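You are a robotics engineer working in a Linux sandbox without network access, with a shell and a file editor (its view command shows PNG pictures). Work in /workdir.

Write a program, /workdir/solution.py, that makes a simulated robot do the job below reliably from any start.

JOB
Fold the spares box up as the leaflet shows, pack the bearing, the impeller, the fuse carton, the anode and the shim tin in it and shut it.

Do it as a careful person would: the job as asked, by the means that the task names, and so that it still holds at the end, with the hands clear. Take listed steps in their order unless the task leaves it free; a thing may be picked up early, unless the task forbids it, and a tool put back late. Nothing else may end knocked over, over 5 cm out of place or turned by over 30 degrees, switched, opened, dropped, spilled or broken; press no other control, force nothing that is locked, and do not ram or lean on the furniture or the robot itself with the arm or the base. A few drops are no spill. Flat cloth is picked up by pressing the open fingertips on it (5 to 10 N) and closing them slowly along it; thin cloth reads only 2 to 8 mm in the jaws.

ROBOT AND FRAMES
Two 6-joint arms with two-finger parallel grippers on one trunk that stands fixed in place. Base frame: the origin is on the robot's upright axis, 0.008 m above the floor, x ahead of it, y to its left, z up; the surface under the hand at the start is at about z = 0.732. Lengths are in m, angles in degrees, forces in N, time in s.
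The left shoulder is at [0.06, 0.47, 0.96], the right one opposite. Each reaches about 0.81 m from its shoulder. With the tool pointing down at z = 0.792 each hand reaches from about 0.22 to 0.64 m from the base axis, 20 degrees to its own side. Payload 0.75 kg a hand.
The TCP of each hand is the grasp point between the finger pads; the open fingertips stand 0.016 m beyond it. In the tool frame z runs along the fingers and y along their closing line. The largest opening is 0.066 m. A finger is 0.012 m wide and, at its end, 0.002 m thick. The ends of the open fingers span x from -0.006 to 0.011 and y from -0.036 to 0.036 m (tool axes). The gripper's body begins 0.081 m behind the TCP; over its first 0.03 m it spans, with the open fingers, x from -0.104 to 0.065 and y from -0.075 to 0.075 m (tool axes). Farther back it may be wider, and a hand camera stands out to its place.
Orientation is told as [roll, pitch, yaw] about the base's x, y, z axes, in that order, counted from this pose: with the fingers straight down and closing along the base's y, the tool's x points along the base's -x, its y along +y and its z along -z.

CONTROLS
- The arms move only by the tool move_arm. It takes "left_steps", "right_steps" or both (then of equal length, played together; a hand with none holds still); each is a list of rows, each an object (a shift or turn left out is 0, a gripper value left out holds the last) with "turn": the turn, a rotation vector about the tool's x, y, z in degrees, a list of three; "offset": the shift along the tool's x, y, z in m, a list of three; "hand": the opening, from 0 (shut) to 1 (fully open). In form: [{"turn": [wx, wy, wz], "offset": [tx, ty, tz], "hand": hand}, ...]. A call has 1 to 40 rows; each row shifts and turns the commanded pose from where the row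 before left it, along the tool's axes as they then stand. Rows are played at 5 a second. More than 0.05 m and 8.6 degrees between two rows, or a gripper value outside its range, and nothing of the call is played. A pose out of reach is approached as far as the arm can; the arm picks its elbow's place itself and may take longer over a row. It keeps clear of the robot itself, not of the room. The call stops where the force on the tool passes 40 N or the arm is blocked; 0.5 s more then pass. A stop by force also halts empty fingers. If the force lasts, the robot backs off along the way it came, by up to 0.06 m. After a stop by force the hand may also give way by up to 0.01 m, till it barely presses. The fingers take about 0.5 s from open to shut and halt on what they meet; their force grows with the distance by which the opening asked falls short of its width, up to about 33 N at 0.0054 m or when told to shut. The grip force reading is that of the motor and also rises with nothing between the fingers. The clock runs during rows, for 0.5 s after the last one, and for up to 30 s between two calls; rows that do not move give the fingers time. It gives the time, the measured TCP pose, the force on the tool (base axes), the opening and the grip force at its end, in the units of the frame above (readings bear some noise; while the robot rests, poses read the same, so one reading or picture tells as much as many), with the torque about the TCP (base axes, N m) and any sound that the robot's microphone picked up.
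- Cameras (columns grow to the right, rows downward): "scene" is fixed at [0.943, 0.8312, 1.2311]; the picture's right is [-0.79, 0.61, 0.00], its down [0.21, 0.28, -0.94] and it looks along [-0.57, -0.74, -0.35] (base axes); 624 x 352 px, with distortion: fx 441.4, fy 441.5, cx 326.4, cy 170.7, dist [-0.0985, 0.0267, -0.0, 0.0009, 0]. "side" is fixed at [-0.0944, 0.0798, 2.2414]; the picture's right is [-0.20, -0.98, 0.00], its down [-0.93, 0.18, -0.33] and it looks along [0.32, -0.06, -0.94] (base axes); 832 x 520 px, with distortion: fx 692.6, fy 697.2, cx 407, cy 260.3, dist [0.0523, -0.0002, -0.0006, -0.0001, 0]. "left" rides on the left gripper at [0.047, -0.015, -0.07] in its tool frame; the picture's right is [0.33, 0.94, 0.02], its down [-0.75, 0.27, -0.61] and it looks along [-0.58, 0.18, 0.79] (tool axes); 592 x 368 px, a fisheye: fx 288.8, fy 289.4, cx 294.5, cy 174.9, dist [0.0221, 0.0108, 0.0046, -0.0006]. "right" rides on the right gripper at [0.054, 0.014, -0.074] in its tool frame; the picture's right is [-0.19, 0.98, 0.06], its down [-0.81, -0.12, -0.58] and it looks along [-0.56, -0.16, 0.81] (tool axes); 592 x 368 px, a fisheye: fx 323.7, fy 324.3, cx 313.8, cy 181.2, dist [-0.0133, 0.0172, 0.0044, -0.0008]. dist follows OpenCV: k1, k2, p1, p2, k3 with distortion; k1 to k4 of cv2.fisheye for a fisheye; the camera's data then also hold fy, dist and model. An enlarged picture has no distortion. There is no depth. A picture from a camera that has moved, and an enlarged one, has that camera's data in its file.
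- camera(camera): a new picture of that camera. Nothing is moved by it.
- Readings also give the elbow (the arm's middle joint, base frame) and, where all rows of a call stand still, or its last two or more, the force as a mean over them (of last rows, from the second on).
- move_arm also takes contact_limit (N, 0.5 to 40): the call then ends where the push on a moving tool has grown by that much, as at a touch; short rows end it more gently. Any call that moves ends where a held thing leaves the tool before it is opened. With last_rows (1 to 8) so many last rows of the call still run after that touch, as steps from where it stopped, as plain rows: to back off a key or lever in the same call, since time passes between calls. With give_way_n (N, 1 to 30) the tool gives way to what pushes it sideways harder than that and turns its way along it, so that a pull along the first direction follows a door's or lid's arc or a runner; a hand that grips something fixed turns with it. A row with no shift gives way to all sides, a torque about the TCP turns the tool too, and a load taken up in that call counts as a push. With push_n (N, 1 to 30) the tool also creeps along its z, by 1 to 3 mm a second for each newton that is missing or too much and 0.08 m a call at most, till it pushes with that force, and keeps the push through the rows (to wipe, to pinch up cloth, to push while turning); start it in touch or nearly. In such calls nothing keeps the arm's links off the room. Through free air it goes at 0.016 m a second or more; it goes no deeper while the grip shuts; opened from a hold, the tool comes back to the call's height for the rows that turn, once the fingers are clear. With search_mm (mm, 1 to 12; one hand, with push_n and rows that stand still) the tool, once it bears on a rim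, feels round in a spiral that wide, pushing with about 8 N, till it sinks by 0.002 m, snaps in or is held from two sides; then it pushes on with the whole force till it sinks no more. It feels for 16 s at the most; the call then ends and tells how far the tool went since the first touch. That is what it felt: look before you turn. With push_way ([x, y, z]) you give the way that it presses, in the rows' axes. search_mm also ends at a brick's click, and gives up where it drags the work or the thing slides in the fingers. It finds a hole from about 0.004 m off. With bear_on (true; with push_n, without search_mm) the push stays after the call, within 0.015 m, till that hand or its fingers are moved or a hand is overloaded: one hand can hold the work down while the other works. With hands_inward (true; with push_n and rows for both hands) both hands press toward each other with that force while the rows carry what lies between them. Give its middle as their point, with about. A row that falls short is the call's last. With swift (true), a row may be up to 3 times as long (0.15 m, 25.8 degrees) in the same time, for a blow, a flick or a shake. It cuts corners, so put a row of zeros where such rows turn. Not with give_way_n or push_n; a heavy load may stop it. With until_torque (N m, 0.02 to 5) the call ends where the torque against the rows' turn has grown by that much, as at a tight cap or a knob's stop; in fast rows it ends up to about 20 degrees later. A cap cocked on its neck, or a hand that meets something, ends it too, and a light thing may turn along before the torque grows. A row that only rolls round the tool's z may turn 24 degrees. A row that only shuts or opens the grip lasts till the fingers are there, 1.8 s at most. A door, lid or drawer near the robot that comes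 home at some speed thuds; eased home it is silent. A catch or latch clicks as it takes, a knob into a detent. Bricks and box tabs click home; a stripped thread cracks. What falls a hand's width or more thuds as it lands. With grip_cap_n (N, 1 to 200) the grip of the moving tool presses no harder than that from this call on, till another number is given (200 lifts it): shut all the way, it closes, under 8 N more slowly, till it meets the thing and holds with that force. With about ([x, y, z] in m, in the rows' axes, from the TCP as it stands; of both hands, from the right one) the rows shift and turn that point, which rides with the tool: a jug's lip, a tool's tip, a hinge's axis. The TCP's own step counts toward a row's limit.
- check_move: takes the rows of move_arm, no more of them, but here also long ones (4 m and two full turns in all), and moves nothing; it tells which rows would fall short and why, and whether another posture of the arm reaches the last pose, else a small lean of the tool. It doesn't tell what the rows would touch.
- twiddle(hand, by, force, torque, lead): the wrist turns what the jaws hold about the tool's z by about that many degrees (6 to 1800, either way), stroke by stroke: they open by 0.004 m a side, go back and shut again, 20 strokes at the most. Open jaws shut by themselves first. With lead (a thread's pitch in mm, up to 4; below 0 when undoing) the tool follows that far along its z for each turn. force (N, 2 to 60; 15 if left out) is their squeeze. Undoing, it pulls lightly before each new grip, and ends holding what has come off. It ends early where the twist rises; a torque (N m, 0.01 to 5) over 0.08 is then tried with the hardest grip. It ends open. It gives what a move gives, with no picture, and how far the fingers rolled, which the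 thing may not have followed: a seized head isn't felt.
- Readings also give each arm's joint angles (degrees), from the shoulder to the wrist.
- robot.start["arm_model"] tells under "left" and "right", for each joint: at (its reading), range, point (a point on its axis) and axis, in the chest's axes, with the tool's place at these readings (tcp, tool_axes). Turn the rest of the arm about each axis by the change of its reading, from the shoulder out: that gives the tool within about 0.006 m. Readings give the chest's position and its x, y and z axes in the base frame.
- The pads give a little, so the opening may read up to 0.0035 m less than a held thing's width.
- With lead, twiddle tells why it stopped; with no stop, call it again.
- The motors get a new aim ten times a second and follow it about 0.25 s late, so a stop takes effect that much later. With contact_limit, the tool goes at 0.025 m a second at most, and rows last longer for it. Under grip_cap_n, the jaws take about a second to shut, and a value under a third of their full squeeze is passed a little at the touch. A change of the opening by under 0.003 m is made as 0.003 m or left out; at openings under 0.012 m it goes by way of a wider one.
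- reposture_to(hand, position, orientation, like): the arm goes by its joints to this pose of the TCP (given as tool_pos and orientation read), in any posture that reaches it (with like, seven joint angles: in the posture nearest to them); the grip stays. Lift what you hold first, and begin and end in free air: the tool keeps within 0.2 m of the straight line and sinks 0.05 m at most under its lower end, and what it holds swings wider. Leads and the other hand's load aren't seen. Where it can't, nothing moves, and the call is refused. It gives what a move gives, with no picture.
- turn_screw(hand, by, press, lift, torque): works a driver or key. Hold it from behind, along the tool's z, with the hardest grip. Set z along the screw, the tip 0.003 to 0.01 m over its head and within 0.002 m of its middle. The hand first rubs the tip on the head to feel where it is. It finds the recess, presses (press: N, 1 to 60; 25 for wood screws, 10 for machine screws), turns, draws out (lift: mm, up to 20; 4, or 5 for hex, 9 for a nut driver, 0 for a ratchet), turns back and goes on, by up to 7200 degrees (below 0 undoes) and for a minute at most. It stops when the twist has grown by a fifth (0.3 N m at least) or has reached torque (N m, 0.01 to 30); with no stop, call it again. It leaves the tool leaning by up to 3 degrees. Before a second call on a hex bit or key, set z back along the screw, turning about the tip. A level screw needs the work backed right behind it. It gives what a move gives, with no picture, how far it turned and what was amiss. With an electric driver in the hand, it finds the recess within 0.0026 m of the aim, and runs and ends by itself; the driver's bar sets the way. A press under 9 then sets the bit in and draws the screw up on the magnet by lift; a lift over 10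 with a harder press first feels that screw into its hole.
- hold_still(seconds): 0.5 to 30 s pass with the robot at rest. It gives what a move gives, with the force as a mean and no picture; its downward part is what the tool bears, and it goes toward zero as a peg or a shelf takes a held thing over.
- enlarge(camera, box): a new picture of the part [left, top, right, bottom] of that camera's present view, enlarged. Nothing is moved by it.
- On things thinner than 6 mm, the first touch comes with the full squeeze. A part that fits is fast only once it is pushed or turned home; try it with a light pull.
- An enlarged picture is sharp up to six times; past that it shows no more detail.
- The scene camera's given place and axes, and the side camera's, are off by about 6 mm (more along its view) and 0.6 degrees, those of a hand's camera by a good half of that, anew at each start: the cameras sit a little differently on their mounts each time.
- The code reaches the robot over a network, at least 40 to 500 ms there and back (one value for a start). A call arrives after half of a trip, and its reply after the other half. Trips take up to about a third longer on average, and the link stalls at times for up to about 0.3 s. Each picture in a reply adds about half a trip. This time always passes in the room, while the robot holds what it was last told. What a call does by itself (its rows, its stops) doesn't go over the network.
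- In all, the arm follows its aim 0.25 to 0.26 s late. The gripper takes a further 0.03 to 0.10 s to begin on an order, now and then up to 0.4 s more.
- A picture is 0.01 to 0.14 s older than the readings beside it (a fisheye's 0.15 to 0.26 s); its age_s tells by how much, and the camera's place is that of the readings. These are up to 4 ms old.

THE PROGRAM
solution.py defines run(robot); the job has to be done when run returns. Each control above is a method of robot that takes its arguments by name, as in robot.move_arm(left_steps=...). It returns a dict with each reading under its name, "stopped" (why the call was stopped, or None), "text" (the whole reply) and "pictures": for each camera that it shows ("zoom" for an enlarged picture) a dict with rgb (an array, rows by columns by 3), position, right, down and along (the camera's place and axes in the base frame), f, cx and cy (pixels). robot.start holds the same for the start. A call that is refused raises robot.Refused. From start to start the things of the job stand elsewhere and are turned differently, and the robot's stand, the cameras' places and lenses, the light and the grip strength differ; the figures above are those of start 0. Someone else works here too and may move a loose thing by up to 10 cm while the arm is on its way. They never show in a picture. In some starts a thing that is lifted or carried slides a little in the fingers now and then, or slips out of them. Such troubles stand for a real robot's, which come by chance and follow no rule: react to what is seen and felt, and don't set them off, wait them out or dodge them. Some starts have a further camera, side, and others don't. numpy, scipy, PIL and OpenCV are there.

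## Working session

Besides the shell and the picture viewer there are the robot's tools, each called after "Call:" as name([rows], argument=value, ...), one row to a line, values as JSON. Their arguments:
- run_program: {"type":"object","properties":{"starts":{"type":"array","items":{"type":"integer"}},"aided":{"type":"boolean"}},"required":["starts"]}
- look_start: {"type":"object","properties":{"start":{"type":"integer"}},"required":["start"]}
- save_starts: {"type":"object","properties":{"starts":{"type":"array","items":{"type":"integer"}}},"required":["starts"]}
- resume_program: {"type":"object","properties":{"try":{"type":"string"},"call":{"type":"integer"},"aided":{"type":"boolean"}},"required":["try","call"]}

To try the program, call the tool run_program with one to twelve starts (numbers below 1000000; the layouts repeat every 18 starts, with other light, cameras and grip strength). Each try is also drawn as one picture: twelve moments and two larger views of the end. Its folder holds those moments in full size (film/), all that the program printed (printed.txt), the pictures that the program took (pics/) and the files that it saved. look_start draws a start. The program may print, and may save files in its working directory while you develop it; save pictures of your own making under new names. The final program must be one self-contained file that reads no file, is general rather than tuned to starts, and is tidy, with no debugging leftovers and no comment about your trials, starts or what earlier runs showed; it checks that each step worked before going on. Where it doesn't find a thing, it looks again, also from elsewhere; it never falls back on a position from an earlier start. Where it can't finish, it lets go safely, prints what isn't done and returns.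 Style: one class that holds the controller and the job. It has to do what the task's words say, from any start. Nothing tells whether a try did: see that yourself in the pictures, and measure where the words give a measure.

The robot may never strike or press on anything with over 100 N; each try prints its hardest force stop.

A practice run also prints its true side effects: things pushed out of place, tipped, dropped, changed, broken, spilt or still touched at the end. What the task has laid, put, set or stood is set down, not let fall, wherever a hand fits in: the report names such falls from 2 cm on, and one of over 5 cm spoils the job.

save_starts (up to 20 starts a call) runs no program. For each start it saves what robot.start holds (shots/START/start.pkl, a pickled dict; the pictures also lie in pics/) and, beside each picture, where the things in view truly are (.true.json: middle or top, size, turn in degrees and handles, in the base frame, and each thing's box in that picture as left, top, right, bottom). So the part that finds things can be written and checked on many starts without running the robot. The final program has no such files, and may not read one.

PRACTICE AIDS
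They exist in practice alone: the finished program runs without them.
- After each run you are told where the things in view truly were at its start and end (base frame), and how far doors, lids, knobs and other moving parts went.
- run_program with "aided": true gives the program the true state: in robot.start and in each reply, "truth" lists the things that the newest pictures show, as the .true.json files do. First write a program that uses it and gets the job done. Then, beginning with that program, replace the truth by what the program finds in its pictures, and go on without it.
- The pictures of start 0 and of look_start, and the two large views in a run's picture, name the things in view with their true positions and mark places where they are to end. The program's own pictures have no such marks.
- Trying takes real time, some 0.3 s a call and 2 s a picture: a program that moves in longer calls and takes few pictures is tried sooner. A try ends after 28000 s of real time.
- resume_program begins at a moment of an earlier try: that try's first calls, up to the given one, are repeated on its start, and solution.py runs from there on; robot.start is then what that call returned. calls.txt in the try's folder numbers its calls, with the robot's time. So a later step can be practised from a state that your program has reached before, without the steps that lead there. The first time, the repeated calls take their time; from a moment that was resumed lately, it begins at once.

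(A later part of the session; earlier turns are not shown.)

View /workdir/dev/l1.png

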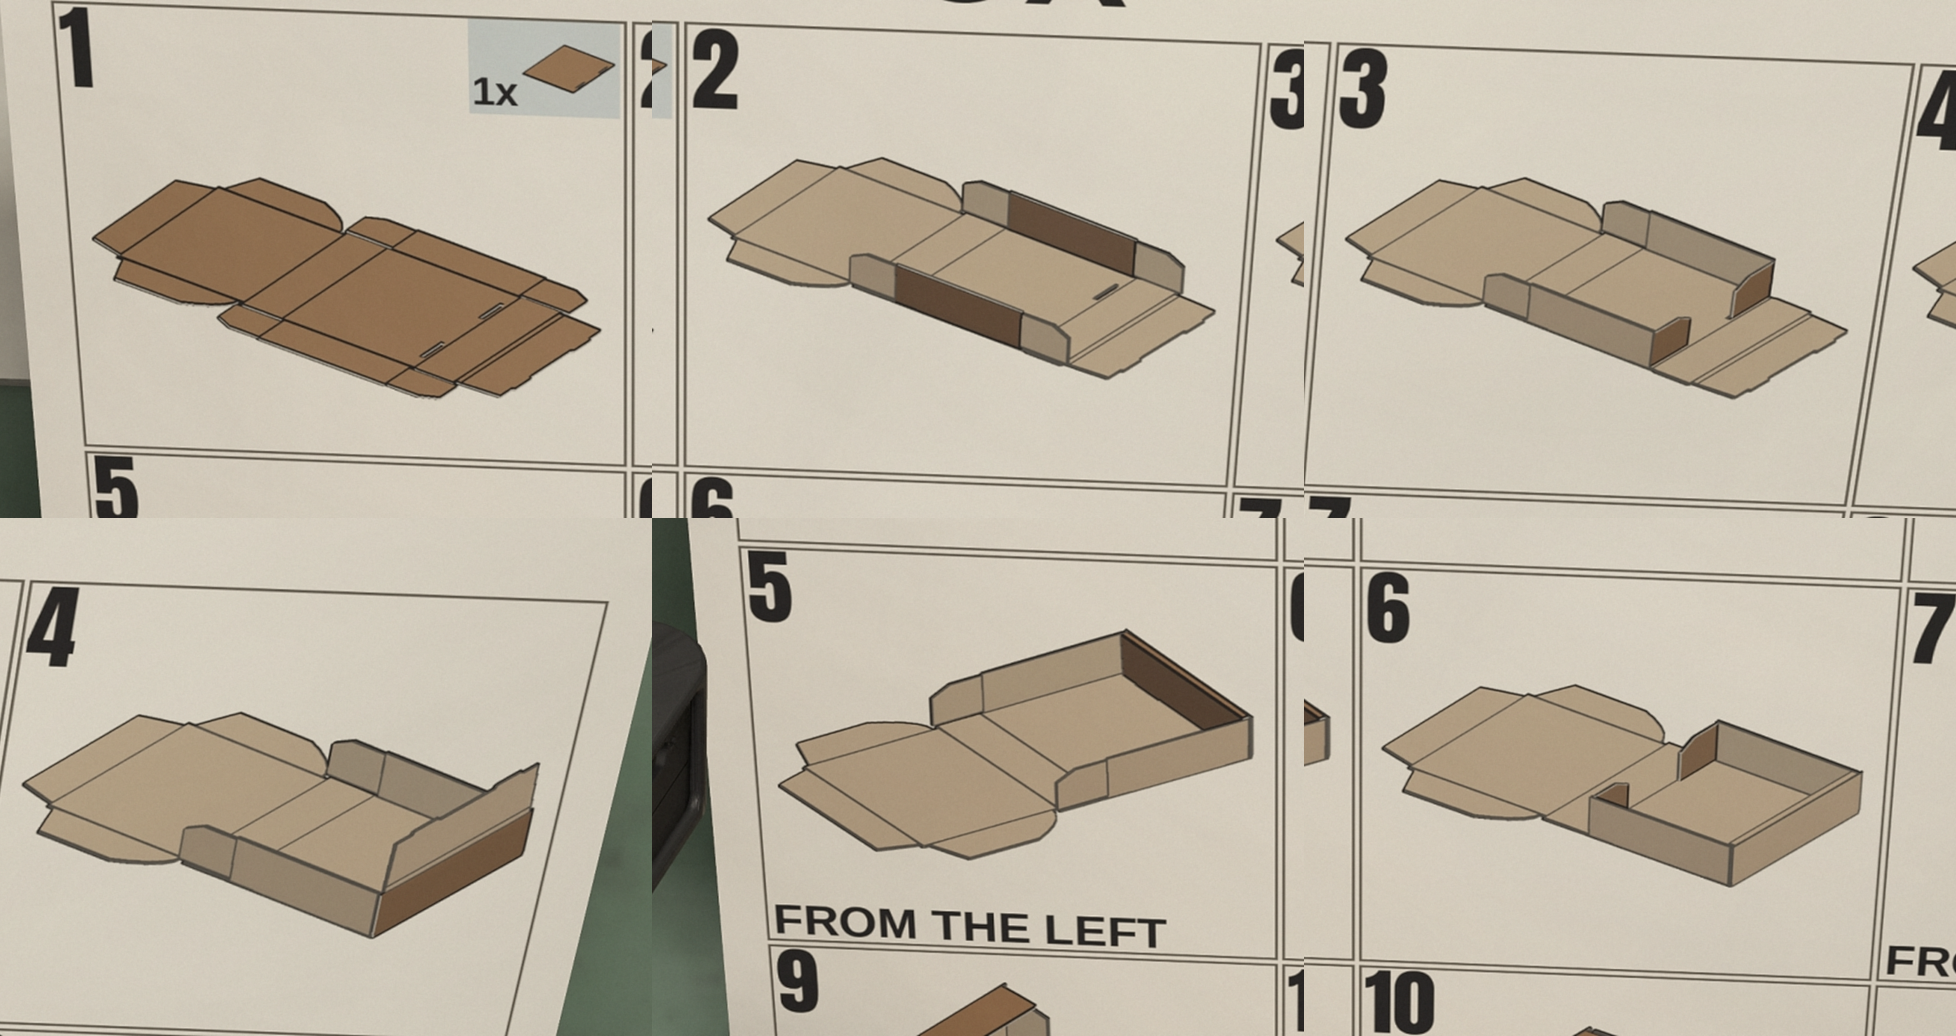

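View /workdir/dev/l2.png

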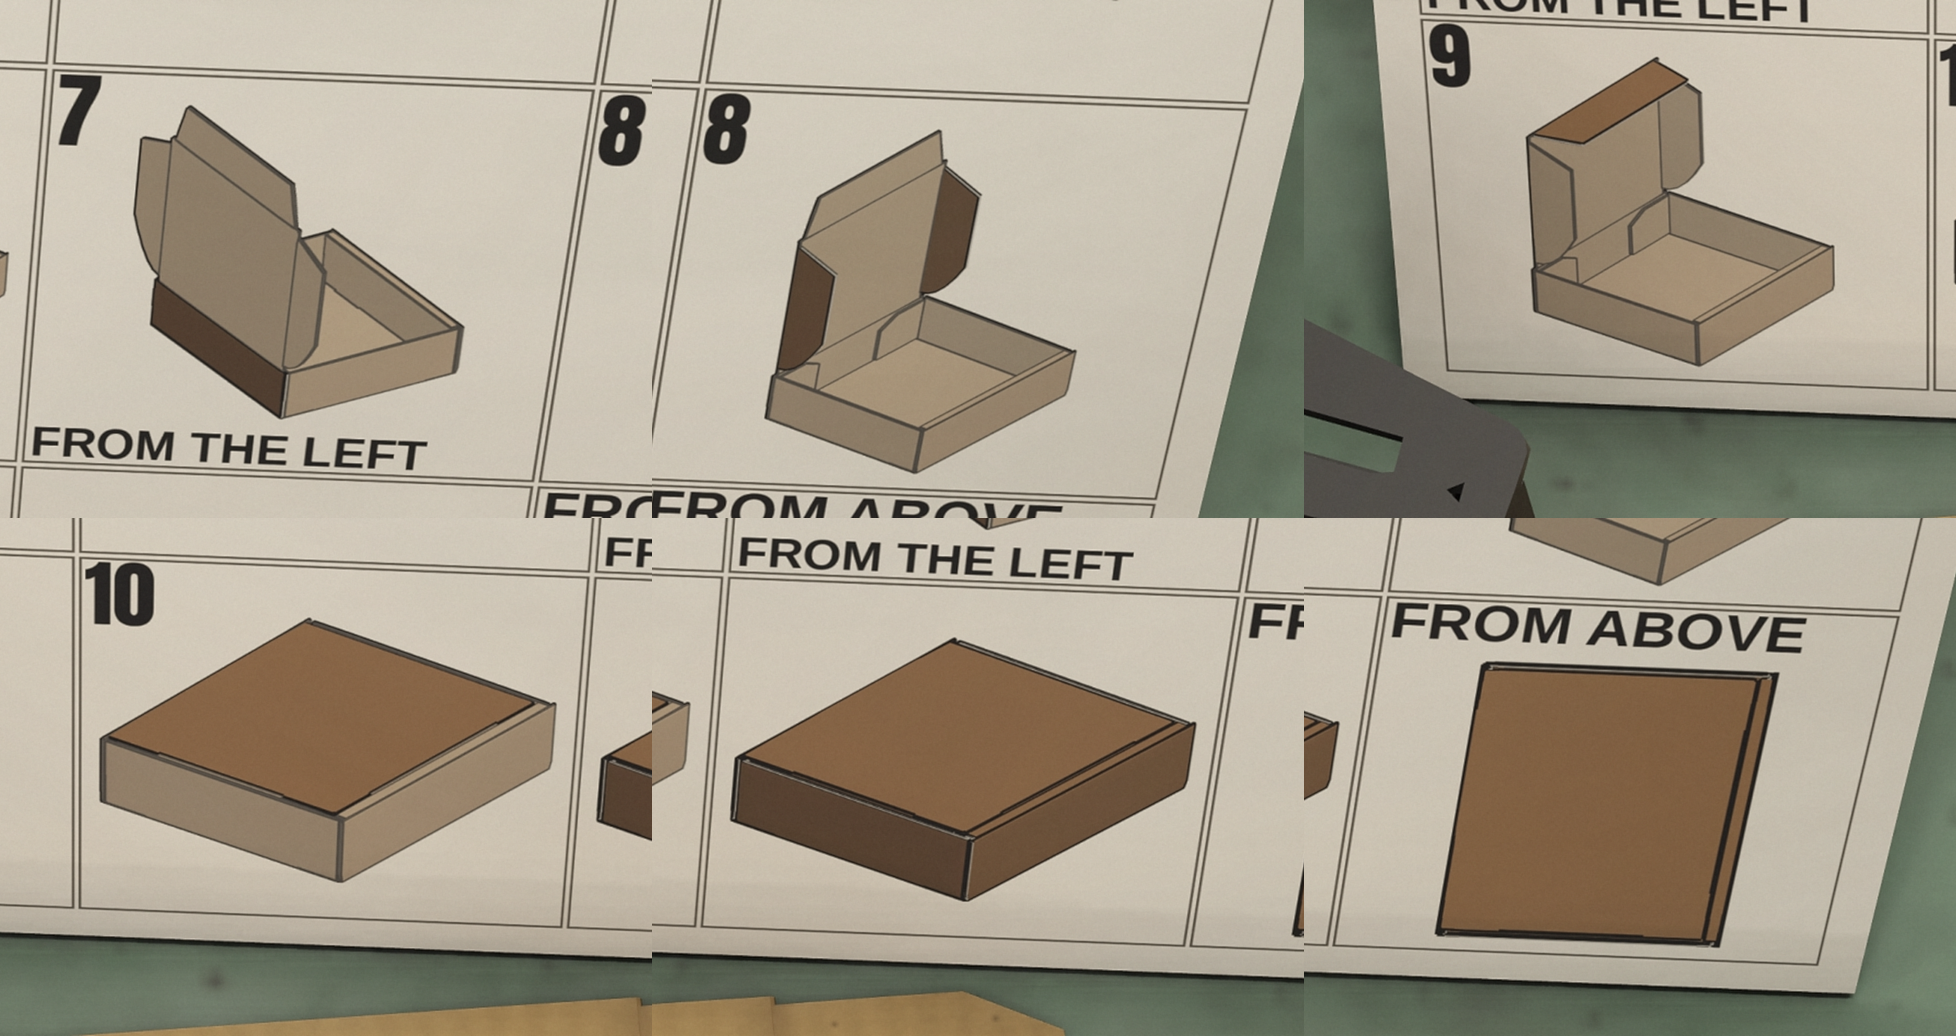

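View /workdir/runs/002_start9/pics/005_zoom.png

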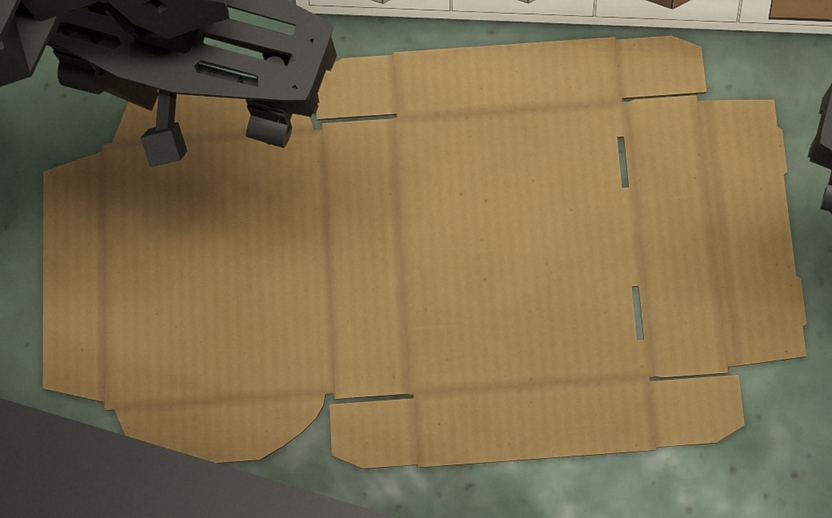

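```bash
cd /workdir
python3 -c "
import numpy, scipy, cv2, PIL; print(numpy.__version__, scipy.__version__, cv2.__version__, PIL.__version__)
import pkgutil; print([m.name for m in pkgutil.iter_modules() if 'site-packages' in str(m.module_finder)])"; which gcc g++ cc
cat > dev/lib0.py <<'E'
import numpy as np
from scipy.spatial.transform import Rotation as Rot
R0=np.diag([-1.,1,-1])
def ori(rpy): return Rot.from_euler('xyz',rpy,degrees=True).as_matrix()@R0
def rpy(R): return Rot.from_matrix(R@R0).as_euler('xyz',degrees=True)
class B:
    def __init__(s,robot):
        s.robot=robot; s.r=robot.start
        s.cmd={h:s.pose(h) for h in('left','right')}
    def pose(s,h): return np.array(s.r[h+'_tool_pos']),ori(s.r[h+'_orientation'])
    def go(s,h,p,R=None,hand=None,step=0.03,**kw):
        p0,Ra=s.cmd[h]; R=Ra if R is None else R; p=np.array(p,float)
        w=Rot.from_matrix(Ra.T@R).as_rotvec(degrees=True)
        n=int(max(1,np.ceil(np.linalg.norm(p-p0)/step),np.ceil(np.linalg.norm(w)/7)))
        rows=[];Rc=Ra
        for i in range(n):
            row={'offset':(Rc.T@(p-p0)/n).tolist(),'turn':(w/n).tolist()}
            if hand is not None: row['hand']=hand
            rows.append(row); Rc=Rc@Rot.from_rotvec(w/n,degrees=True).as_matrix()
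        s.r=s.robot.move_arm(**{h+'_steps':rows},**kw); s.cmd[h]=(p,R)
        q,Q=s.pose(h)
        print(h,'t',s.r['time_s'],'cmd',p.round(4),'err mm',((q-p)*1000).round(1),'deg',Rot.from_matrix(Q@R.T).as_rotvec(degrees=True).round(1),'F',s.r[h+'_force'],'q',s.r[h+'_joint angles'],s.r['stopped'])
    def zoom(s,cam,pt,half):
        c=s.robot.start['pictures'][cam]
        d=np.array(pt)-c['position']; x,y=d@c['right']/(d@c['along']),d@c['down']/(d@c['along'])
        k=1+c['dist'][0]*(x*x+y*y)
        u,v=c['cx']+c['f']*x*k,c['cy']+c['fy']*y*k
        H,W=c['rgb'].shape[:2]
        return s.robot.enlarge(camera=cam,box=[int(u-half),int(v-half*H/W),int(u+half),int(v+half*H/W)])
E
cat > solution.py <<'E'
import sys; sys.path.insert(0,'/workdir/dev')
from lib0 import *
def run(robot):
    b=B(robot)
    b.go('left',[0.35,0.35,1.05],ori([0,0,0]))
    p=b.cmd['right'][0]
    for i in range(8): b.go('right',p+[0,0,0.002*(i+1)])
    for i in range(8): b.go('right',p+[0,0,0.016-0.003*(i+1)])
    for i in range(6): b.go('right',p+[0,0.002*(i+1),-0.008])
    for i in range(6): b.go('right',p+[0,0.012-0.003*(i+1),-0.008])
    P=np.array([0.33,-0.05,1.15])
    b.go('right',P,ori([0,0,60]))
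    R=ori([0,-80,60])
    b.go('right',P,R)
    for hand in (1,0):
        b.go('right',P,R,hand=hand)
        q,Q=b.pose('right'); print('POSE',q.tolist(),Q.tolist())
        b.zoom('side',q-0.06*Q[:,2],200); b.zoom('side',q-0.02*Q[:,2],70)
    R=R@Rot.from_euler('z',90,degrees=True).as_matrix()
    b.go('right',P,R)
    q,Q=b.pose('right'); print('POSE',q.tolist(),Q.tolist())
    b.zoom('side',q-0.06*Q[:,2],200); b.zoom('side',q-0.02*Q[:,2],70)
    robot.camera(camera='right')
E
```

```text
2.3.5 1.16.1 4.12.0 12.3.0
['OpenGL', 'PIL', 'absl', 'etils', 'fsspec', 'glfw', 'importlib_resources', 'mujoco', 'numpy', 'scipy', 'typing_extensions', 'zipp']which: no gcc in (/usr/local/sbin:/usr/local/bin:/usr/sbin:/usr/bin:/sbin:/bin)
which: no g++ in (/usr/local/sbin:/usr/local/bin:/usr/sbin:/usr/bin:/sbin:/bin)
which: no cc in (/usr/local/sbin:/usr/local/bin:/usr/sbin:/usr/bin:/sbin:/bin)
```

Call:
run_program(starts=[9])

```text
start 9: the program ran to its end; ended at 36 s after 41 calls; force stops 0; side effects: none; picture: runs/003_start9/film.png
truly, at the start (base frame, m): spares box middle [0.381, -0.103, 0.743], turned 21.0 degrees; bearing middle [0.384, -0.399, 0.752], turned 77.0 degrees; spares box inside top [0.38, -0.101, 0.744], turned 21.0 degrees; impeller middle [0.495, -0.364, 0.752], turned 123.0 degrees; fuse carton middle [0.675, -0.428, 0.751], turned -122.0 degrees; anode middle [0.54, 0.221, 0.751], turned 127.0 degrees; shim tin middle [0.339, 0.292, 0.752], turned -120.0 degrees; spares box lid middle [0.308, 0.091, 0.743], turned to 0.0 degrees (shut 90.0, open 0.0); spares box back wall middle [0.343, -0.003, 0.743], turned to -0.0 degrees (shut 90.0, open 0.0); spares box inner wall middle [0.438, -0.254, 0.743], turned to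 -0.0 degrees (shut 90.0, open 0.0); spares box right lid wing middle [0.411, 0.133, 0.743], turned to 0.0 degrees (shut 90.0, open 0.0); spares box wall top middle [0.428, -0.228, 0.743], turned to -0.0 degrees (shut 90.0, open 0.0); spares box left front ear middle [0.305, -0.246, 0.743], turned to -0.0 degrees (shut 90.0, open 0.0); spares box right back ear middle [0.457, 0.039, 0.743], turned to 0.0 degrees (shut 90.0, open 0.0); spares box front wall middle [0.418, -0.202, 0.743], turned to -0.0 degrees (shut 90.0, open 0.0); spares box lid flap middle [0.274, 0.182, 0.743], turned to 0.0 degrees (shut 90.0, open 0.0)
truly, at the end (base frame, m): spares box middle [0.381, -0.103, 0.743], turned 21.0 degrees; bearing middle [0.384, -0.399, 0.752], turned 77.0 degrees; spares box inside top [0.38, -0.101, 0.744], turned 21.0 degrees; impeller middle [0.495, -0.364, 0.752], turned 123.0 degrees; fuse carton middle [0.675, -0.428, 0.751], turned -122.0 degrees; anode middle [0.54, 0.221, 0.751], turned 127.0 degrees; shim tin middle [0.339, 0.292, 0.752], turned -120.0 degrees; spares box lid flap middle [0.274, 0.182, 0.743], turned to 0.0 degrees (shut 90.0, open 0.0); spares box right lid wing middle [0.411, 0.133, 0.743], turned to 0.0 degrees (shut 90.0, open 0.0); spares box back wall middle [0.343, -0.003, 0.743], turned to -0.0 degrees (shut 90.0, open 0.0); spares box left side middle [0.267, -0.145, 0.743], turned to 0.0 degrees (shut 90.0, open 0.0); spares box left back ear middle [0.23, -0.046, 0.743], turned to 0.0 degrees (shut 90.0, open 0.0); spares box front wall middle [0.418, -0.202, 0.743], turned to -0.0 degrees (shut 90.0, open 0.0); spares box right side middle [0.494, -0.06, 0.743], turned to 0.0 degrees (shut 90.0, open 0.0); spares box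 lid middle [0.308, 0.091, 0.743], turned to 0.0 degrees (shut 90.0, open 0.0); spares box wall top middle [0.428, -0.228, 0.743], turned to -0.0 degrees (shut 90.0, open 0.0)
truly, parts that move: spares box lid turns from 90 (shut) to 0 (open) degrees: 0 at the start, 0 to 0 on the way, 0 at the end; spares box back wall turns from 90 (shut) to 0 (open) degrees: -0 at the start, -0 to -0 on the way, -0 at the end; spares box inner wall turns from 90 (shut) to 0 (open) degrees: -0 at the start, -0 to -0 on the way, -0 at the end; spares box right lid wing turns from 90 (shut) to 0 (open) degrees: 0 at the start, 0 to 0 on the way, 0 at the end; spares box wall top turns from 90 (shut) to 0 (open) degrees: -0 at the start, -0 to -0 on the way, -0 at the end; spares box left front ear turns from 90 (shut) to 0 (open) degrees: -0 at the start, -0 to -0 on the way, -0 at the end; spares box right back ear turns from 90 (shut) to 0 (open) degrees: 0 at the start, 0 to 0 on the way, 0 at the end; spares box front wall turns from 90 (shut) to 0 (open) degrees: -0 at the start, -0 to -0 on the way, -0 at the end
1.0034] err mm [-2.5 -2.1  0.9] deg [-0.1 -0.2  0.1] F [-10.1, -6.1, -5.1] q [27.8, 2.5, 0.0, 97.7, -0.3, 80.3, 27.6] None
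right t 20.3 cmd [ 0.3867 -0.3009  1.0034] err mm [-2.3  0.5  0.9] deg [-0.1 -0.2  0. ] F [-9.9, -4.3, -5.5] q [27.8, 2.5, 0.0, 97.7, -0.3, 80.3, 27.6] None
right t 21.1 cmd [ 0.3867 -0.3039  1.0034] err mm [-0.8  0.6  0.9] deg [-0.1 -0.2  0. ] F [-5.2, -2.6, -1.1] q [27.3, 2.5, 0.0, 97.8, -0.3, 80.3, 27.1] None
right t 21.8 cmd [ 0.3867 -0.3069  1.0034] err mm [-0.1  1.7  0.8] deg [-0.1 -0.2  0. ] F [0.7, 0.9, 2.1] q [26.9, 2.4, 0.0, 97.8, -0.3, 80.3, 26.8] None
right t 22.6 cmd [ 0.3867 -0.3099  1.0034] err mm [0.4 1.7 0. ] deg [-0.2 -0.1  0. ] F [7.8, 5.0, 3.4] q [26.5, 2.4, 0.0, 97.9, -0.3, 80.3, 26.4] None
right t 23.4 cmd [ 0.3867 -0.3129  1.0034] err mm [ 0.4  1.9 -1.5] deg [-0.3  0.2  0. ] F [8.6, 5.4, 5.3] q [26.1, 2.4, 0.0, 98.3, -0.3, 80.3, 26.0] None
right t 24.1 cmd [ 0.3867 -0.3159  1.0034] err mm [ 0.8  1.3 -2.9] deg [-0.4  0.4  0. ] F [9.9, 7.0, 4.4] q [25.5, 2.4, 0.0, 98.5, -0.3, 80.2, 25.4] None
right t 26.8 cmd [ 0.33 -0.05  1.15] err mm [  7.8 -28.3 -17.5] deg [ 0.6 -0.9 -7.2] F [-9.5, -14.2, -13.8] q [54.8, 37.5, 0.0, 18.0, -0.5, 123.6, 1.7] None
right t 29.7 cmd [ 0.33 -0.05  1.15] err mm [  9.4 -29.4 -24.7] deg [-7.4  4.  -7. ] F [6.7, 10.8, 2.5] q [55.5, -11.1, 0.0, 116.1, -36.1, 4.3, 36.1] None
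right t 30.5 cmd [ 0.33 -0.05  1.15] err mm [  9.3 -29.2 -24.6] deg [-7.6  3.7 -6.9] F [5.4, 11.2, 1.8] q [55.5, -11.1, 0.0, 116.1, -36.7, 4.3, 36.2] None
POSE [0.3393, -0.0792, 1.1254] [[-0.17467750957332667, -0.8003133812448362, 0.573573238087097], [-0.2629107874829286, 0.5992896239812071, 0.7561282063337998], [-0.9488760116444965, -0.01871999970407734, -0.3150934403263778]]
right t 32.0 cmd [ 0.33 -0.05  1.15] err mm [  9.  -29.5 -24. ] deg [-7.   3.7 -7. ] F [6.1, 8.4, 1.0] q [55.6, -11.1, 0.0, 116.3, -43.4, 3.9, 43.4] None
POSE [0.339, -0.0795, 1.126] [[-0.17453053291829723, -0.798782886855395, 0.5757473341199386], [-0.2529964102207618, 0.6014699991391311, 0.7577774452640968], [-0.9515944038794379, -0.013406707371109272, -0.30706408240431227]]
right t 35.5 cmd [ 0.33 -0.05  1.15] err mm [  7.2 -28.4 -25. ] deg [-7.2  3.6 -6.6] F [4.9, 6.5, -0.7] q [55.7, -11.1, 0.0, 116.4, -39.2, 3.6, 128.9] None
POSE [0.3372, -0.0784, 1.125] [[-0.8037576907912228, 0.1718018966696831, 0.5696118703070192], [0.5947494049402879, 0.25729121882460004, 0.7616261379698868], [-0.01570731731182068, 0.9509391868129378, -0.30897887171522664]]
```

```bash
cd /workdir; head -24 runs/003_start9/printed.txt | cut -c1-150; python3 -c "
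from PIL import Image
import numpy as np,glob
fs=sorted(glob.glob('runs/003_start9/pics/*zoom.png'))
ims=[np.array(Image.open(f).convert('RGB').resize((832,520))) for f in fs]
Image.fromarray(np.vstack([np.hstack(ims[0:2]),np.hstack(ims[2:4]),np.hstack(ims[4:6])])).save('dev/l1.png')
"; ls runs/003_start9/pics | tail -4; cat runs/003_start9/pics/00[12]_zoom.json
```

```text
left t 2.6 cmd [0.35 0.35 1.05] err mm [ 3.6 -0.8 -4. ] deg [-0.4  0.4 -0.2] F [11.2, -5.7, 2.6] q [22.1, -7.7, 0.0, 101.4, 0.5, 86.6, 21.8] None
right t 3.4 cmd [ 0.3867 -0.3099  1.0134] err mm [ 0.1 -0.2 -2. ] deg [-0.2 -0.1  0. ] F [-2.2, -2.6, -2.7] q [26.2, 1.9, 0.0, 97.0, -0.3, 81.7, 26.1]
right t 4.1 cmd [ 0.3867 -0.3099  1.0154] err mm [-1.1 -0.7 -3.9] deg [-0.3  0.2  0. ] F [-5.0, -3.0, -6.0] q [26.2, 1.9, 0.0, 97.0, -0.3, 82.1, 26.1]
right t 4.9 cmd [ 0.3867 -0.3099  1.0174] err mm [-1.2 -0.9 -4.2] deg [-0.4  0.3  0. ] F [-6.4, -2.8, -7.6] q [26.2, 1.9, 0.0, 96.7, -0.3, 82.5, 26.1]
right t 5.7 cmd [ 0.3867 -0.3099  1.0194] err mm [-0.7 -0.7 -4.1] deg [-0.4  0.3  0. ] F [-6.1, -3.2, -6.6] q [26.2, 1.9, 0.0, 96.3, -0.3, 82.9, 26.1]
right t 6.5 cmd [ 0.3867 -0.3099  1.0214] err mm [-1.1 -1.  -4.7] deg [-0.4  0.4  0. ] F [-5.2, -2.7, -6.7] q [26.2, 1.9, 0.0, 96.0, -0.3, 83.3, 26.1]
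right t 7.2 cmd [ 0.3867 -0.3099  1.0234] err mm [-1.1 -0.9 -5.8] deg [-0.5  0.5  0. ] F [-4.3, -1.6, -8.1] q [26.2, 1.9, 0.0, 95.9, -0.3, 83.6, 26.1]
right t 8.0 cmd [ 0.3867 -0.3099  1.0254] err mm [-0.5 -0.6 -4.8] deg [-0.4  0.4  0. ] F [-6.0, -2.7, -7.6] q [26.2, 1.9, 0.0, 95.3, -0.3, 84.0, 26.1]
right t 8.8 cmd [ 0.3867 -0.3099  1.0274] err mm [-0.8 -0.8 -5.5] deg [-0.4  0.5  0. ] F [-6.2, -2.9, -6.8] q [26.2, 1.9, 0.0, 95.0, -0.3, 84.4, 26.1]
right t 9.5 cmd [ 0.3867 -0.3099  1.0244] err mm [-0.8 -0.8 -2.5] deg [-0.4  0.5  0. ] F [-0.8, 0.0, -0.4] q [26.2, 1.9, 0.0, 95.0, -0.3, 84.4, 26.1] 
right t 10.3 cmd [ 0.3867 -0.3099  1.0214] err mm [1.3 0.3 0.6] deg [-0.2 -0.   0. ] F [6.8, 3.0, 4.5] q [26.2, 1.9, 0.0, 95.0, -0.3, 83.8, 26.1] None
right t 11.1 cmd [ 0.3867 -0.3099  1.0184] err mm [1.5 0.2 1.6] deg [-0.1 -0.2  0. ] F [6.6, 3.4, 4.8] q [26.2, 1.9, 0.0, 95.4, -0.3, 83.2, 26.1] None
right t 11.8 cmd [ 0.3867 -0.3099  1.0154] err mm [0.9 0.1 1.2] deg [-0.1 -0.1  0. ] F [6.8, 3.1, 5.4] q [26.2, 1.9, 0.0, 96.0, -0.3, 82.6, 26.1] None
right t 12.6 cmd [ 0.3867 -0.3099  1.0124] err mm [0.7 0.2 1.8] deg [-0.1 -0.2  0. ] F [7.1, 3.8, 5.1] q [26.2, 1.9, 0.0, 96.5, -0.3, 82.2, 26.1] None
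right t 13.4 cmd [ 0.3867 -0.3099  1.0094] err mm [1.5 0.3 2.7] deg [ 0.  -0.4  0.1] F [5.9, 3.3, 6.2] q [26.2, 1.9, 0.0, 96.8, -0.3, 81.5, 26.1] None
right t 14.2 cmd [ 0.3867 -0.3099  1.0064] err mm [1.1 0.3 3.2] deg [ 0.  -0.4  0.1] F [5.5, 3.3, 5.3] q [26.2, 1.9, 0.0, 97.4, -0.3, 81.0, 26.1] None
right t 14.9 cmd [ 0.3867 -0.3099  1.0034] err mm [ 0.8 -0.1  2.9] deg [ 0.  -0.5  0.1] F [4.3, 2.1, 5.3] q [26.2, 2.0, 0.0, 98.0, -0.3, 80.3, 26.1] N
right t 15.7 cmd [ 0.3867 -0.3079  1.0034] err mm [ 0.9 -2.1  2.7] deg [ 0.  -0.5  0.1] F [-0.2, -1.8, 3.5] q [26.2, 2.0, 0.0, 98.0, -0.3, 80.3, 26.1]
right t 16.5 cmd [ 0.3867 -0.3059  1.0034] err mm [-0.1 -1.8  2.9] deg [ 0.  -0.5  0.1] F [-1.0, -0.6, 1.6] q [26.6, 2.0, 0.0, 98.0, -0.3, 80.3, 26.4]
right t 17.2 cmd [ 0.3867 -0.3039  1.0034] err mm [-1.1 -2.   2.3] deg [ 0.  -0.4  0.1] F [-7.1, -4.8, -1.7] q [26.9, 2.1, 0.0, 98.0, -0.3, 80.3, 26.7
right t 18.0 cmd [ 0.3867 -0.3019  1.0034] err mm [-1.5 -2.4  1.3] deg [-0.1 -0.2  0.1] F [-9.6, -6.1, -4.8] q [27.2, 2.2, 0.0, 98.0, -0.3, 80.3, 26.9
right t 18.8 cmd [ 0.3867 -0.2999  1.0034] err mm [-2.  -3.1  1. ] deg [-0.1 -0.2  0.1] F [-11.2, -6.3, -4.5] q [27.4, 2.3, 0.0, 97.9, -0.3, 80.3, 27.
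right t 19.5 cmd [ 0.3867 -0.2979  1.0034] err mm [-2.5 -2.1  0.9] deg [-0.1 -0.2  0.1] F [-10.1, -6.1, -5.1] q [27.8, 2.5, 0.0, 97.7, -0.3, 80.3, 27.
right t 20.3 cmd [ 0.3867 -0.3009  1.0034] err mm [-2.3  0.5  0.9] deg [-0.1 -0.2  0. ] F [-9.9, -4.3, -5.5] q [27.8, 2.5, 0.0, 97.7, -0.3, 80.3, 27.6
046_zoom.json
046_zoom.png
047_right.json
047_right.pngcat: 'runs/003_start9/pics/00[12]_zoom.json': No such file or directory
```

View /workdir/dev/l1.png

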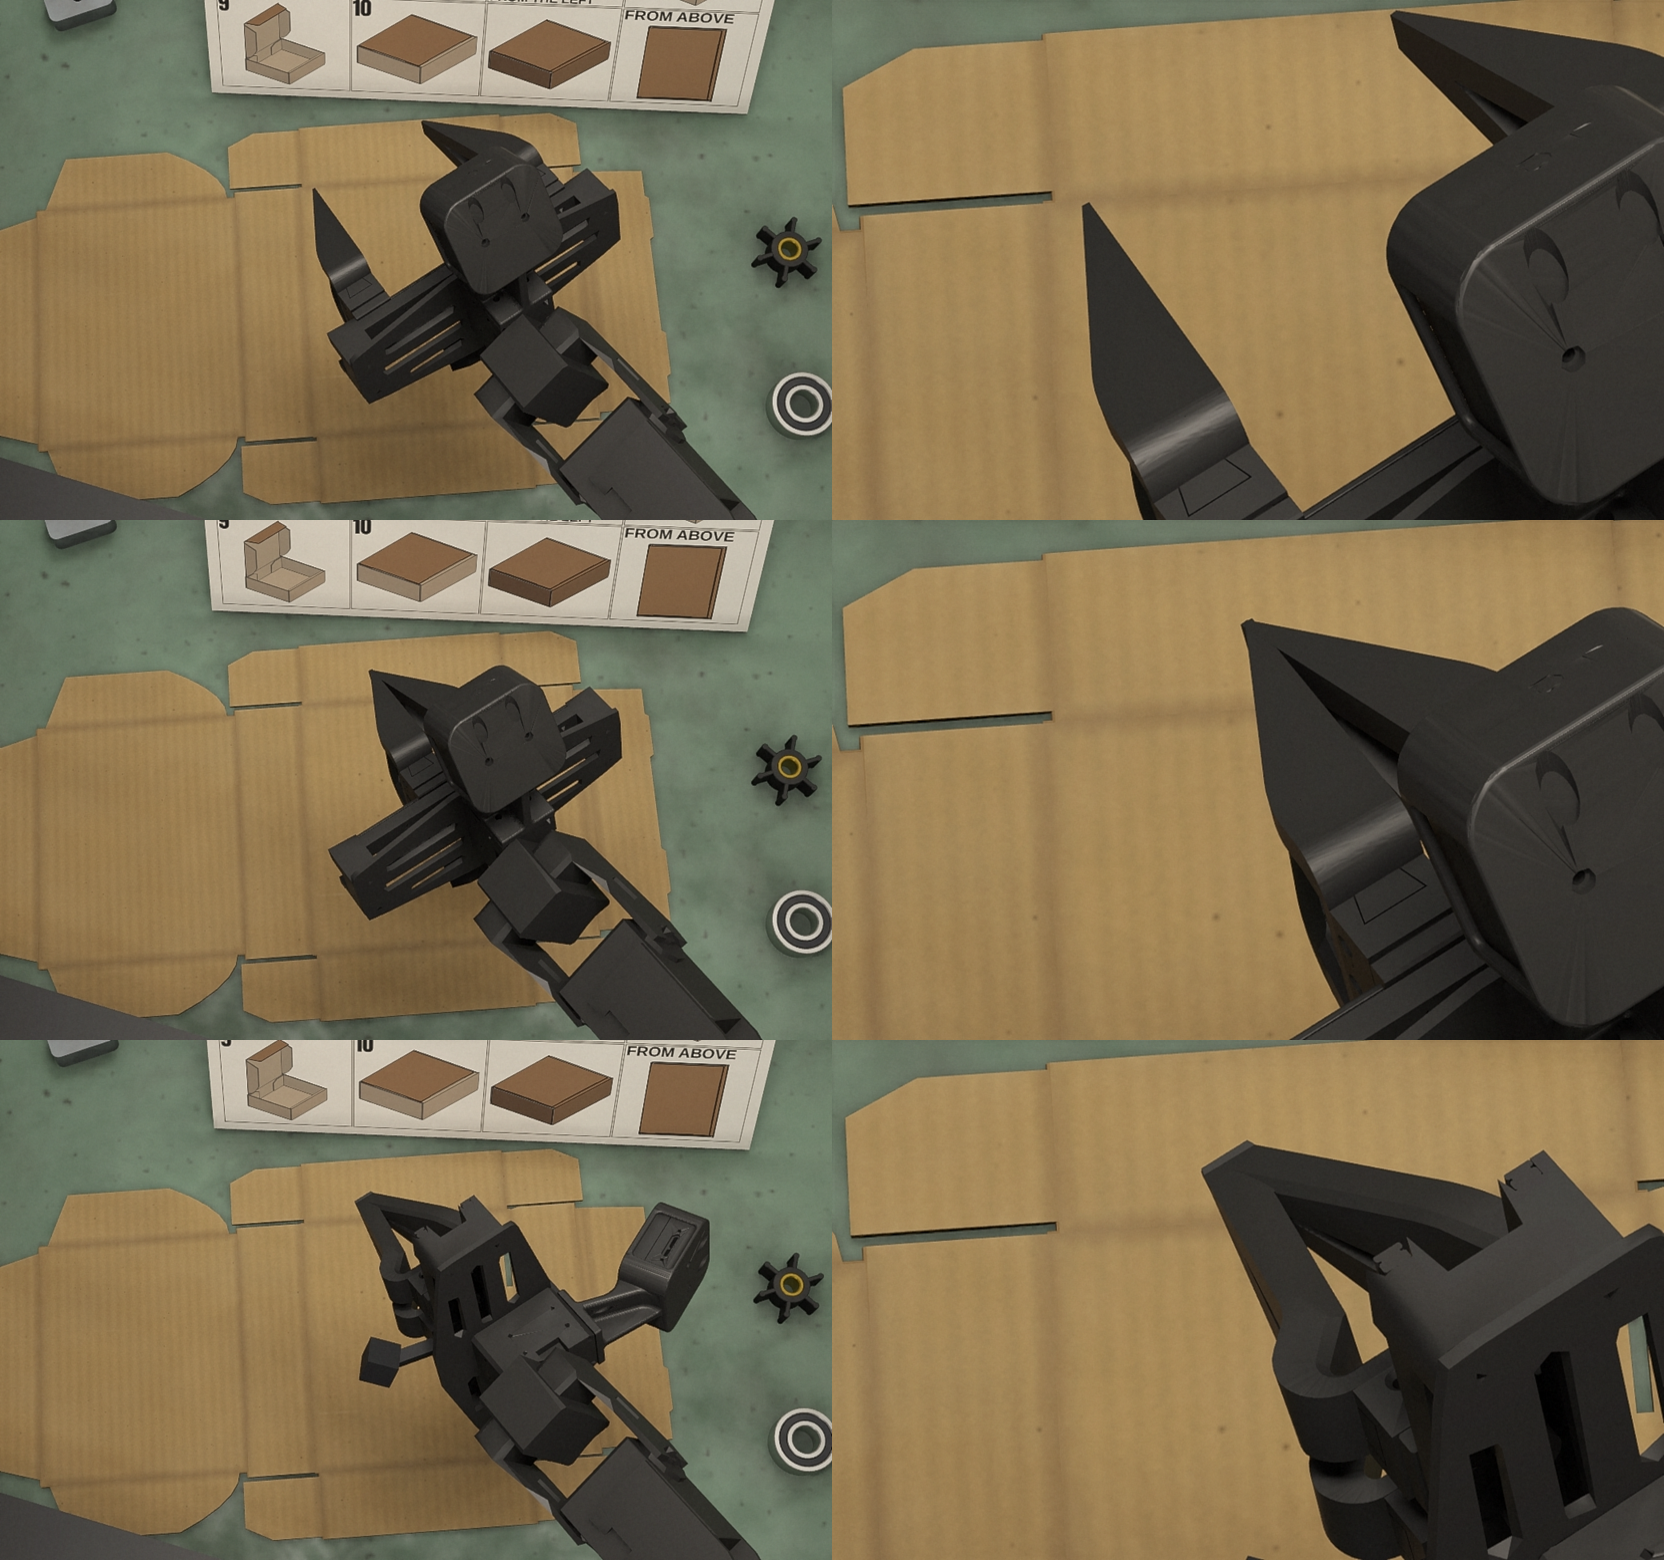

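```bash
cd /workdir
cat > dev/hinge.py <<'E'
import json,os,numpy as np,collections
acc=collections.defaultdict(list)
for s in range(18):
    th={}
    for cam in ['side','scene','left','right']:
        f=f'shots/{s}/pics/000_{cam}.true.json'
        for t in json.load(open(f))['things']: th[t['name']]=t
    if 'spares box' not in th: continue
    c=np.array(th['spares box']['centre'])
    pts=[np.array(t['pivot'])[:2] for n,t in th.items() if 'pivot' in t and 'left' not in n and 'right' not in n]+[c[:2]]
    pts=np.array(pts); u=np.linalg.svd(pts-pts.mean(0))[2][0]; u*=np.sign(u[1])
    R=np.array([[u[1],-u[0],0],[u[0],u[1],0],[0,0,1]])
    for n,t in th.items():
        if 'pivot' in t:
            acc[n,'pivot'].append(R@(np.array(t['pivot'])-c)); acc[n,'centre'].append(R@(np.array(t['centre'])-c))
            if 'handles' in t: acc[n,'handle'].append(R@(np.array(t['handles'][0])-c))
for n in sorted({k[0] for k in acc}):
    print(n[11:].ljust(16),*[f"{k} {(np.mean(acc[n,k],0)*1000).round(1)}" for k in('pivot','centre','handle') if (n,k) in acc],len(acc[n,'pivot']),(np.std(acc[n,'pivot'],0)*1000).round(1))
E
python3 dev/hinge.py
cat > solution.py <<'E'
import sys; sys.path.insert(0,'/workdir/dev')
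from lib0 import *
def run(robot):
    b=B(robot)
    b.go('left',[0.35,0.42,1.0],ori([0,0,0]))
    b.go('right',[0.35,-0.42,1.0],ori([0,0,0]))
    c=np.array([0.381,-0.103,0.743]); X=np.array([.936,.352,0]); Y=np.array([-.352,.936,0])
    for x in (-.075,.075):
        for y in(-.09,.07,.23): b.zoom('side',c+x*X+y*Y,90)
    P=np.array([0.33,-0.10,1.10])
    cam=robot.start['pictures']['side']['position']
    x=(P-cam)/np.linalg.norm(P-cam); z=np.array([.4,.9,0]); z-=x*(x@z); z/=np.linalg.norm(z)
    R=np.column_stack([x,np.cross(z,x),z])
    b.go('right',[0.35,-0.25,1.03],ori([0,-30,50]))
    b.go('right',P,R)
    for roll in (0,90,180):
      Rr=R@Rot.from_euler('z',-roll,degrees=True).as_matrix()
      for hand in (1,0):
        b.go('right',P,Rr,hand=hand)
        q,Q=b.pose('right'); print('POSE',q.tolist(),Q.round(4).tolist())
        b.zoom('side',q-0.08*Q[:,2],200); b.zoom('side',q-0.03*Q[:,2],75)
    print(' '*2000)
E
```

```text
back wall        pivot [-0.  81.7  0. ] centre [  0.  106.4   0. ] 18 [0.3 0.4 0. ]
front wall       pivot [  0.1 -81.8   0. ] centre [   0.  -106.3    0. ] 9 [0.2 0.4 0. ]
inner wall       pivot [ 1.000e-01 -1.373e+02  0.000e+00] centre [ 1.000e-01 -1.614e+02  0.000e+00] handle [  -0.  -177.5    0. ] 11 [0.3 0.3 0. ]
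left back ear    pivot [-121.7   78.4    0. ] centre [-121.1  105.9    0. ] handle [-111.2  126.6    0. ] 12 [0.4 0.2 0. ]
left front ear   pivot [-121.8  -78.2    0. ] centre [-121.  -107.4    0. ] handle [-110.9 -130.1    0. ] 10 [0.3 0.4 0. ]
left lid wing    pivot [-92.1 207.5   0. ] centre [-110.9  210.5    0. ] handle [-125.1  221.8    0. ] 14 [0.3 0.5 0. ]
left side        pivot [-96.5  -0.    0. ] centre [-121.2    0.     0. ] 6 [0.4 0.4 0. ]
lid              pivot [1.000e-01 1.309e+02 0.000e+00] centre [-1.000e-01  2.074e+02  0.000e+00] 17 [0.4 0.4 0. ]
lid flap         pivot [  0.  283.8   0. ] centre [  0.  304.1   0. ] handle [  0.  316.6   0. ] 12 [0.2 0.3 0. ]
right back ear   pivot [121.7  78.3   0. ] centre [121.  105.8   0. ] handle [116.8 126.8   0. ] 13 [0.3 0.5 0. ]
right front ear  pivot [121.5 -78.    0. ] centre [ 120.8 -107.6    0. ] handle [ 116.8 -130.3    0. ] 5 [0.2 0.7 0. ]
right lid wing   pivot [ 91.9 207.6   0. ] centre [110.8 210.6   0. ] handle [124.9 221.9   0. ] 17 [0.4 0.4 0. ]
right side       pivot [96.7  0.1  0. ] centre [121.1   0.2   0. ] 9 [0.4 0.5 0. ]
wall top         pivot [-1.000e-01 -1.305e+02  0.000e+00] centre [  -0.  -134.1    0. ] 8 [0.5 0.4 0. ]
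```

Call:
run_program(starts=[9])

```text
start 9: the program ran to its end; ended at 18 s after 28 calls; force stops 0; side effects: none; picture: runs/004_start9/film.png
truly, at the start (base frame, m): spares box middle [0.381, -0.103, 0.743], turned 21.0 degrees; bearing middle [0.384, -0.399, 0.752], turned 77.0 degrees; spares box inside top [0.38, -0.101, 0.744], turned 21.0 degrees; impeller middle [0.495, -0.364, 0.752], turned 123.0 degrees; fuse carton middle [0.675, -0.428, 0.751], turned -122.0 degrees; anode middle [0.54, 0.221, 0.751], turned 127.0 degrees; shim tin middle [0.339, 0.292, 0.752], turned -120.0 degrees; spares box lid middle [0.308, 0.091, 0.743], turned to 0.0 degrees (shut 90.0, open 0.0); spares box back wall middle [0.343, -0.003, 0.743], turned to -0.0 degrees (shut 90.0, open 0.0); spares box inner wall middle [0.438, -0.254, 0.743], turned to -0.0 degrees (shut 90.0, open 0.0); spares box right lid wing middle [0.411, 0.133, 0.743], turned to 0.0 degrees (shut 90.0, open 0.0); spares box wall top middle [0.428, -0.228, 0.743], turned to -0.0 degrees (shut 90.0, open 0.0); spares box left front ear middle [0.305, -0.246, 0.743], turned to -0.0 degrees (shut 90.0, open 0.0); spares box right back ear middle [0.457, 0.039, 0.743], turned to 0.0 degrees (shut 90.0, open 0.0); spares box front wall middle [0.418, -0.202, 0.743], turned to -0.0 degrees (shut 90.0, open 0.0); spares box lid flap middle [0.274, 0.182, 0.743], turned to 0.0 degrees (shut 90.0, open 0.0)
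truly, at the end (base frame, m): spares box middle [0.381, -0.103, 0.743], turned 21.0 degrees; bearing middle [0.384, -0.399, 0.752], turned 77.0 degrees; spares box inside top [0.38, -0.101, 0.744], turned 21.0 degrees; impeller middle [0.495, -0.364, 0.752], turned 123.0 degrees; fuse carton middle [0.675, -0.428, 0.751], turned -122.0 degrees; anode middle [0.54, 0.221, 0.751], turned 127.0 degrees; shim tin middle [0.339, 0.292, 0.752], turned -120.0 degrees; spares box lid flap middle [0.274, 0.182, 0.743], turned to 0.0 degrees (shut 90.0, open 0.0); spares box left side middle [0.267, -0.145, 0.743], turned to 0.0 degrees (shut 90.0, open 0.0); spares box front wall middle [0.418, -0.202, 0.743], turned to -0.0 degrees (shut 90.0, open 0.0); spares box back wall middle [0.343, -0.003, 0.743], turned to -0.0 degrees (shut 90.0, open 0.0); spares box right lid wing middle [0.411, 0.133, 0.743], turned to 0.0 degrees (shut 90.0, open 0.0); spares box wall top middle [0.428, -0.228, 0.743], turned to -0.0 degrees (shut 90.0, open 0.0); spares box left front ear middle [0.305, -0.246, 0.743], turned to -0.0 degrees (shut 90.0, open 0.0); spares box left back ear middle [0.23, -0.046, 0.743], turned to 0.0 degrees (shut 90.0, open 0.0); spares box right side middle [0.494, -0.06, 0.743], turned to 0.0 degrees (shut 90.0, open 0.0)
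truly, parts that move: spares box lid turns from 90 (shut) to 0 (open) degrees: 0 at the start, 0 to 0 on the way, 0 at the end; spares box back wall turns from 90 (shut) to 0 (open) degrees: -0 at the start, -0 to -0 on the way, -0 at the end; spares box inner wall turns from 90 (shut) to 0 (open) degrees: -0 at the start, -0 to -0 on the way, -0 at the end; spares box right lid wing turns from 90 (shut) to 0 (open) degrees: 0 at the start, 0 to 0 on the way, 0 at the end; spares box wall top turns from 90 (shut) to 0 (open) degrees: -0 at the start, -0 to -0 on the way, -0 at the end; spares box left front ear turns from 90 (shut) to 0 (open) degrees: -0 at the start, -0 to -0 on the way, -0 at the end; spares box right back ear turns from 90 (shut) to 0 (open) degrees: 0 at the start, 0 to 0 on the way, 0 at the end; spares box front wall turns from 90 (shut) to 0 (open) degrees: -0 at the start, -0 to -0 on the way, -0 at the end
m [-0.4 -3.  -1.9] deg [ 61.2 159.7  30.3] F [-6.3, -4.3, -3.8] q [42.3, -2.7, 0.0, 133.8, 147.2, 56.4, -175.0] None
POSE [0.3296, -0.103, 1.0981] [[0.3654, -0.8645, 0.3452], [0.0288, 0.3811, 0.9241], [-0.9304, -0.3277, 0.1641]]
right t 17.6 cmd [ 0.33 -0.1   1.1 ] err mm [ 0.1 -3.  -2.1] deg [ 61.3 159.5  30.3] F [-5.7, -2.9, -2.8] q [42.3, -2.7, 0.0, 133.8, 147.3, 56.3, -175.2] None
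POSE [0.3301, -0.103, 1.0979] [[0.3671, -0.8631, 0.3467], [0.027, 0.3824, 0.9236], [-0.9298, -0.3297, 0.1637]]
```

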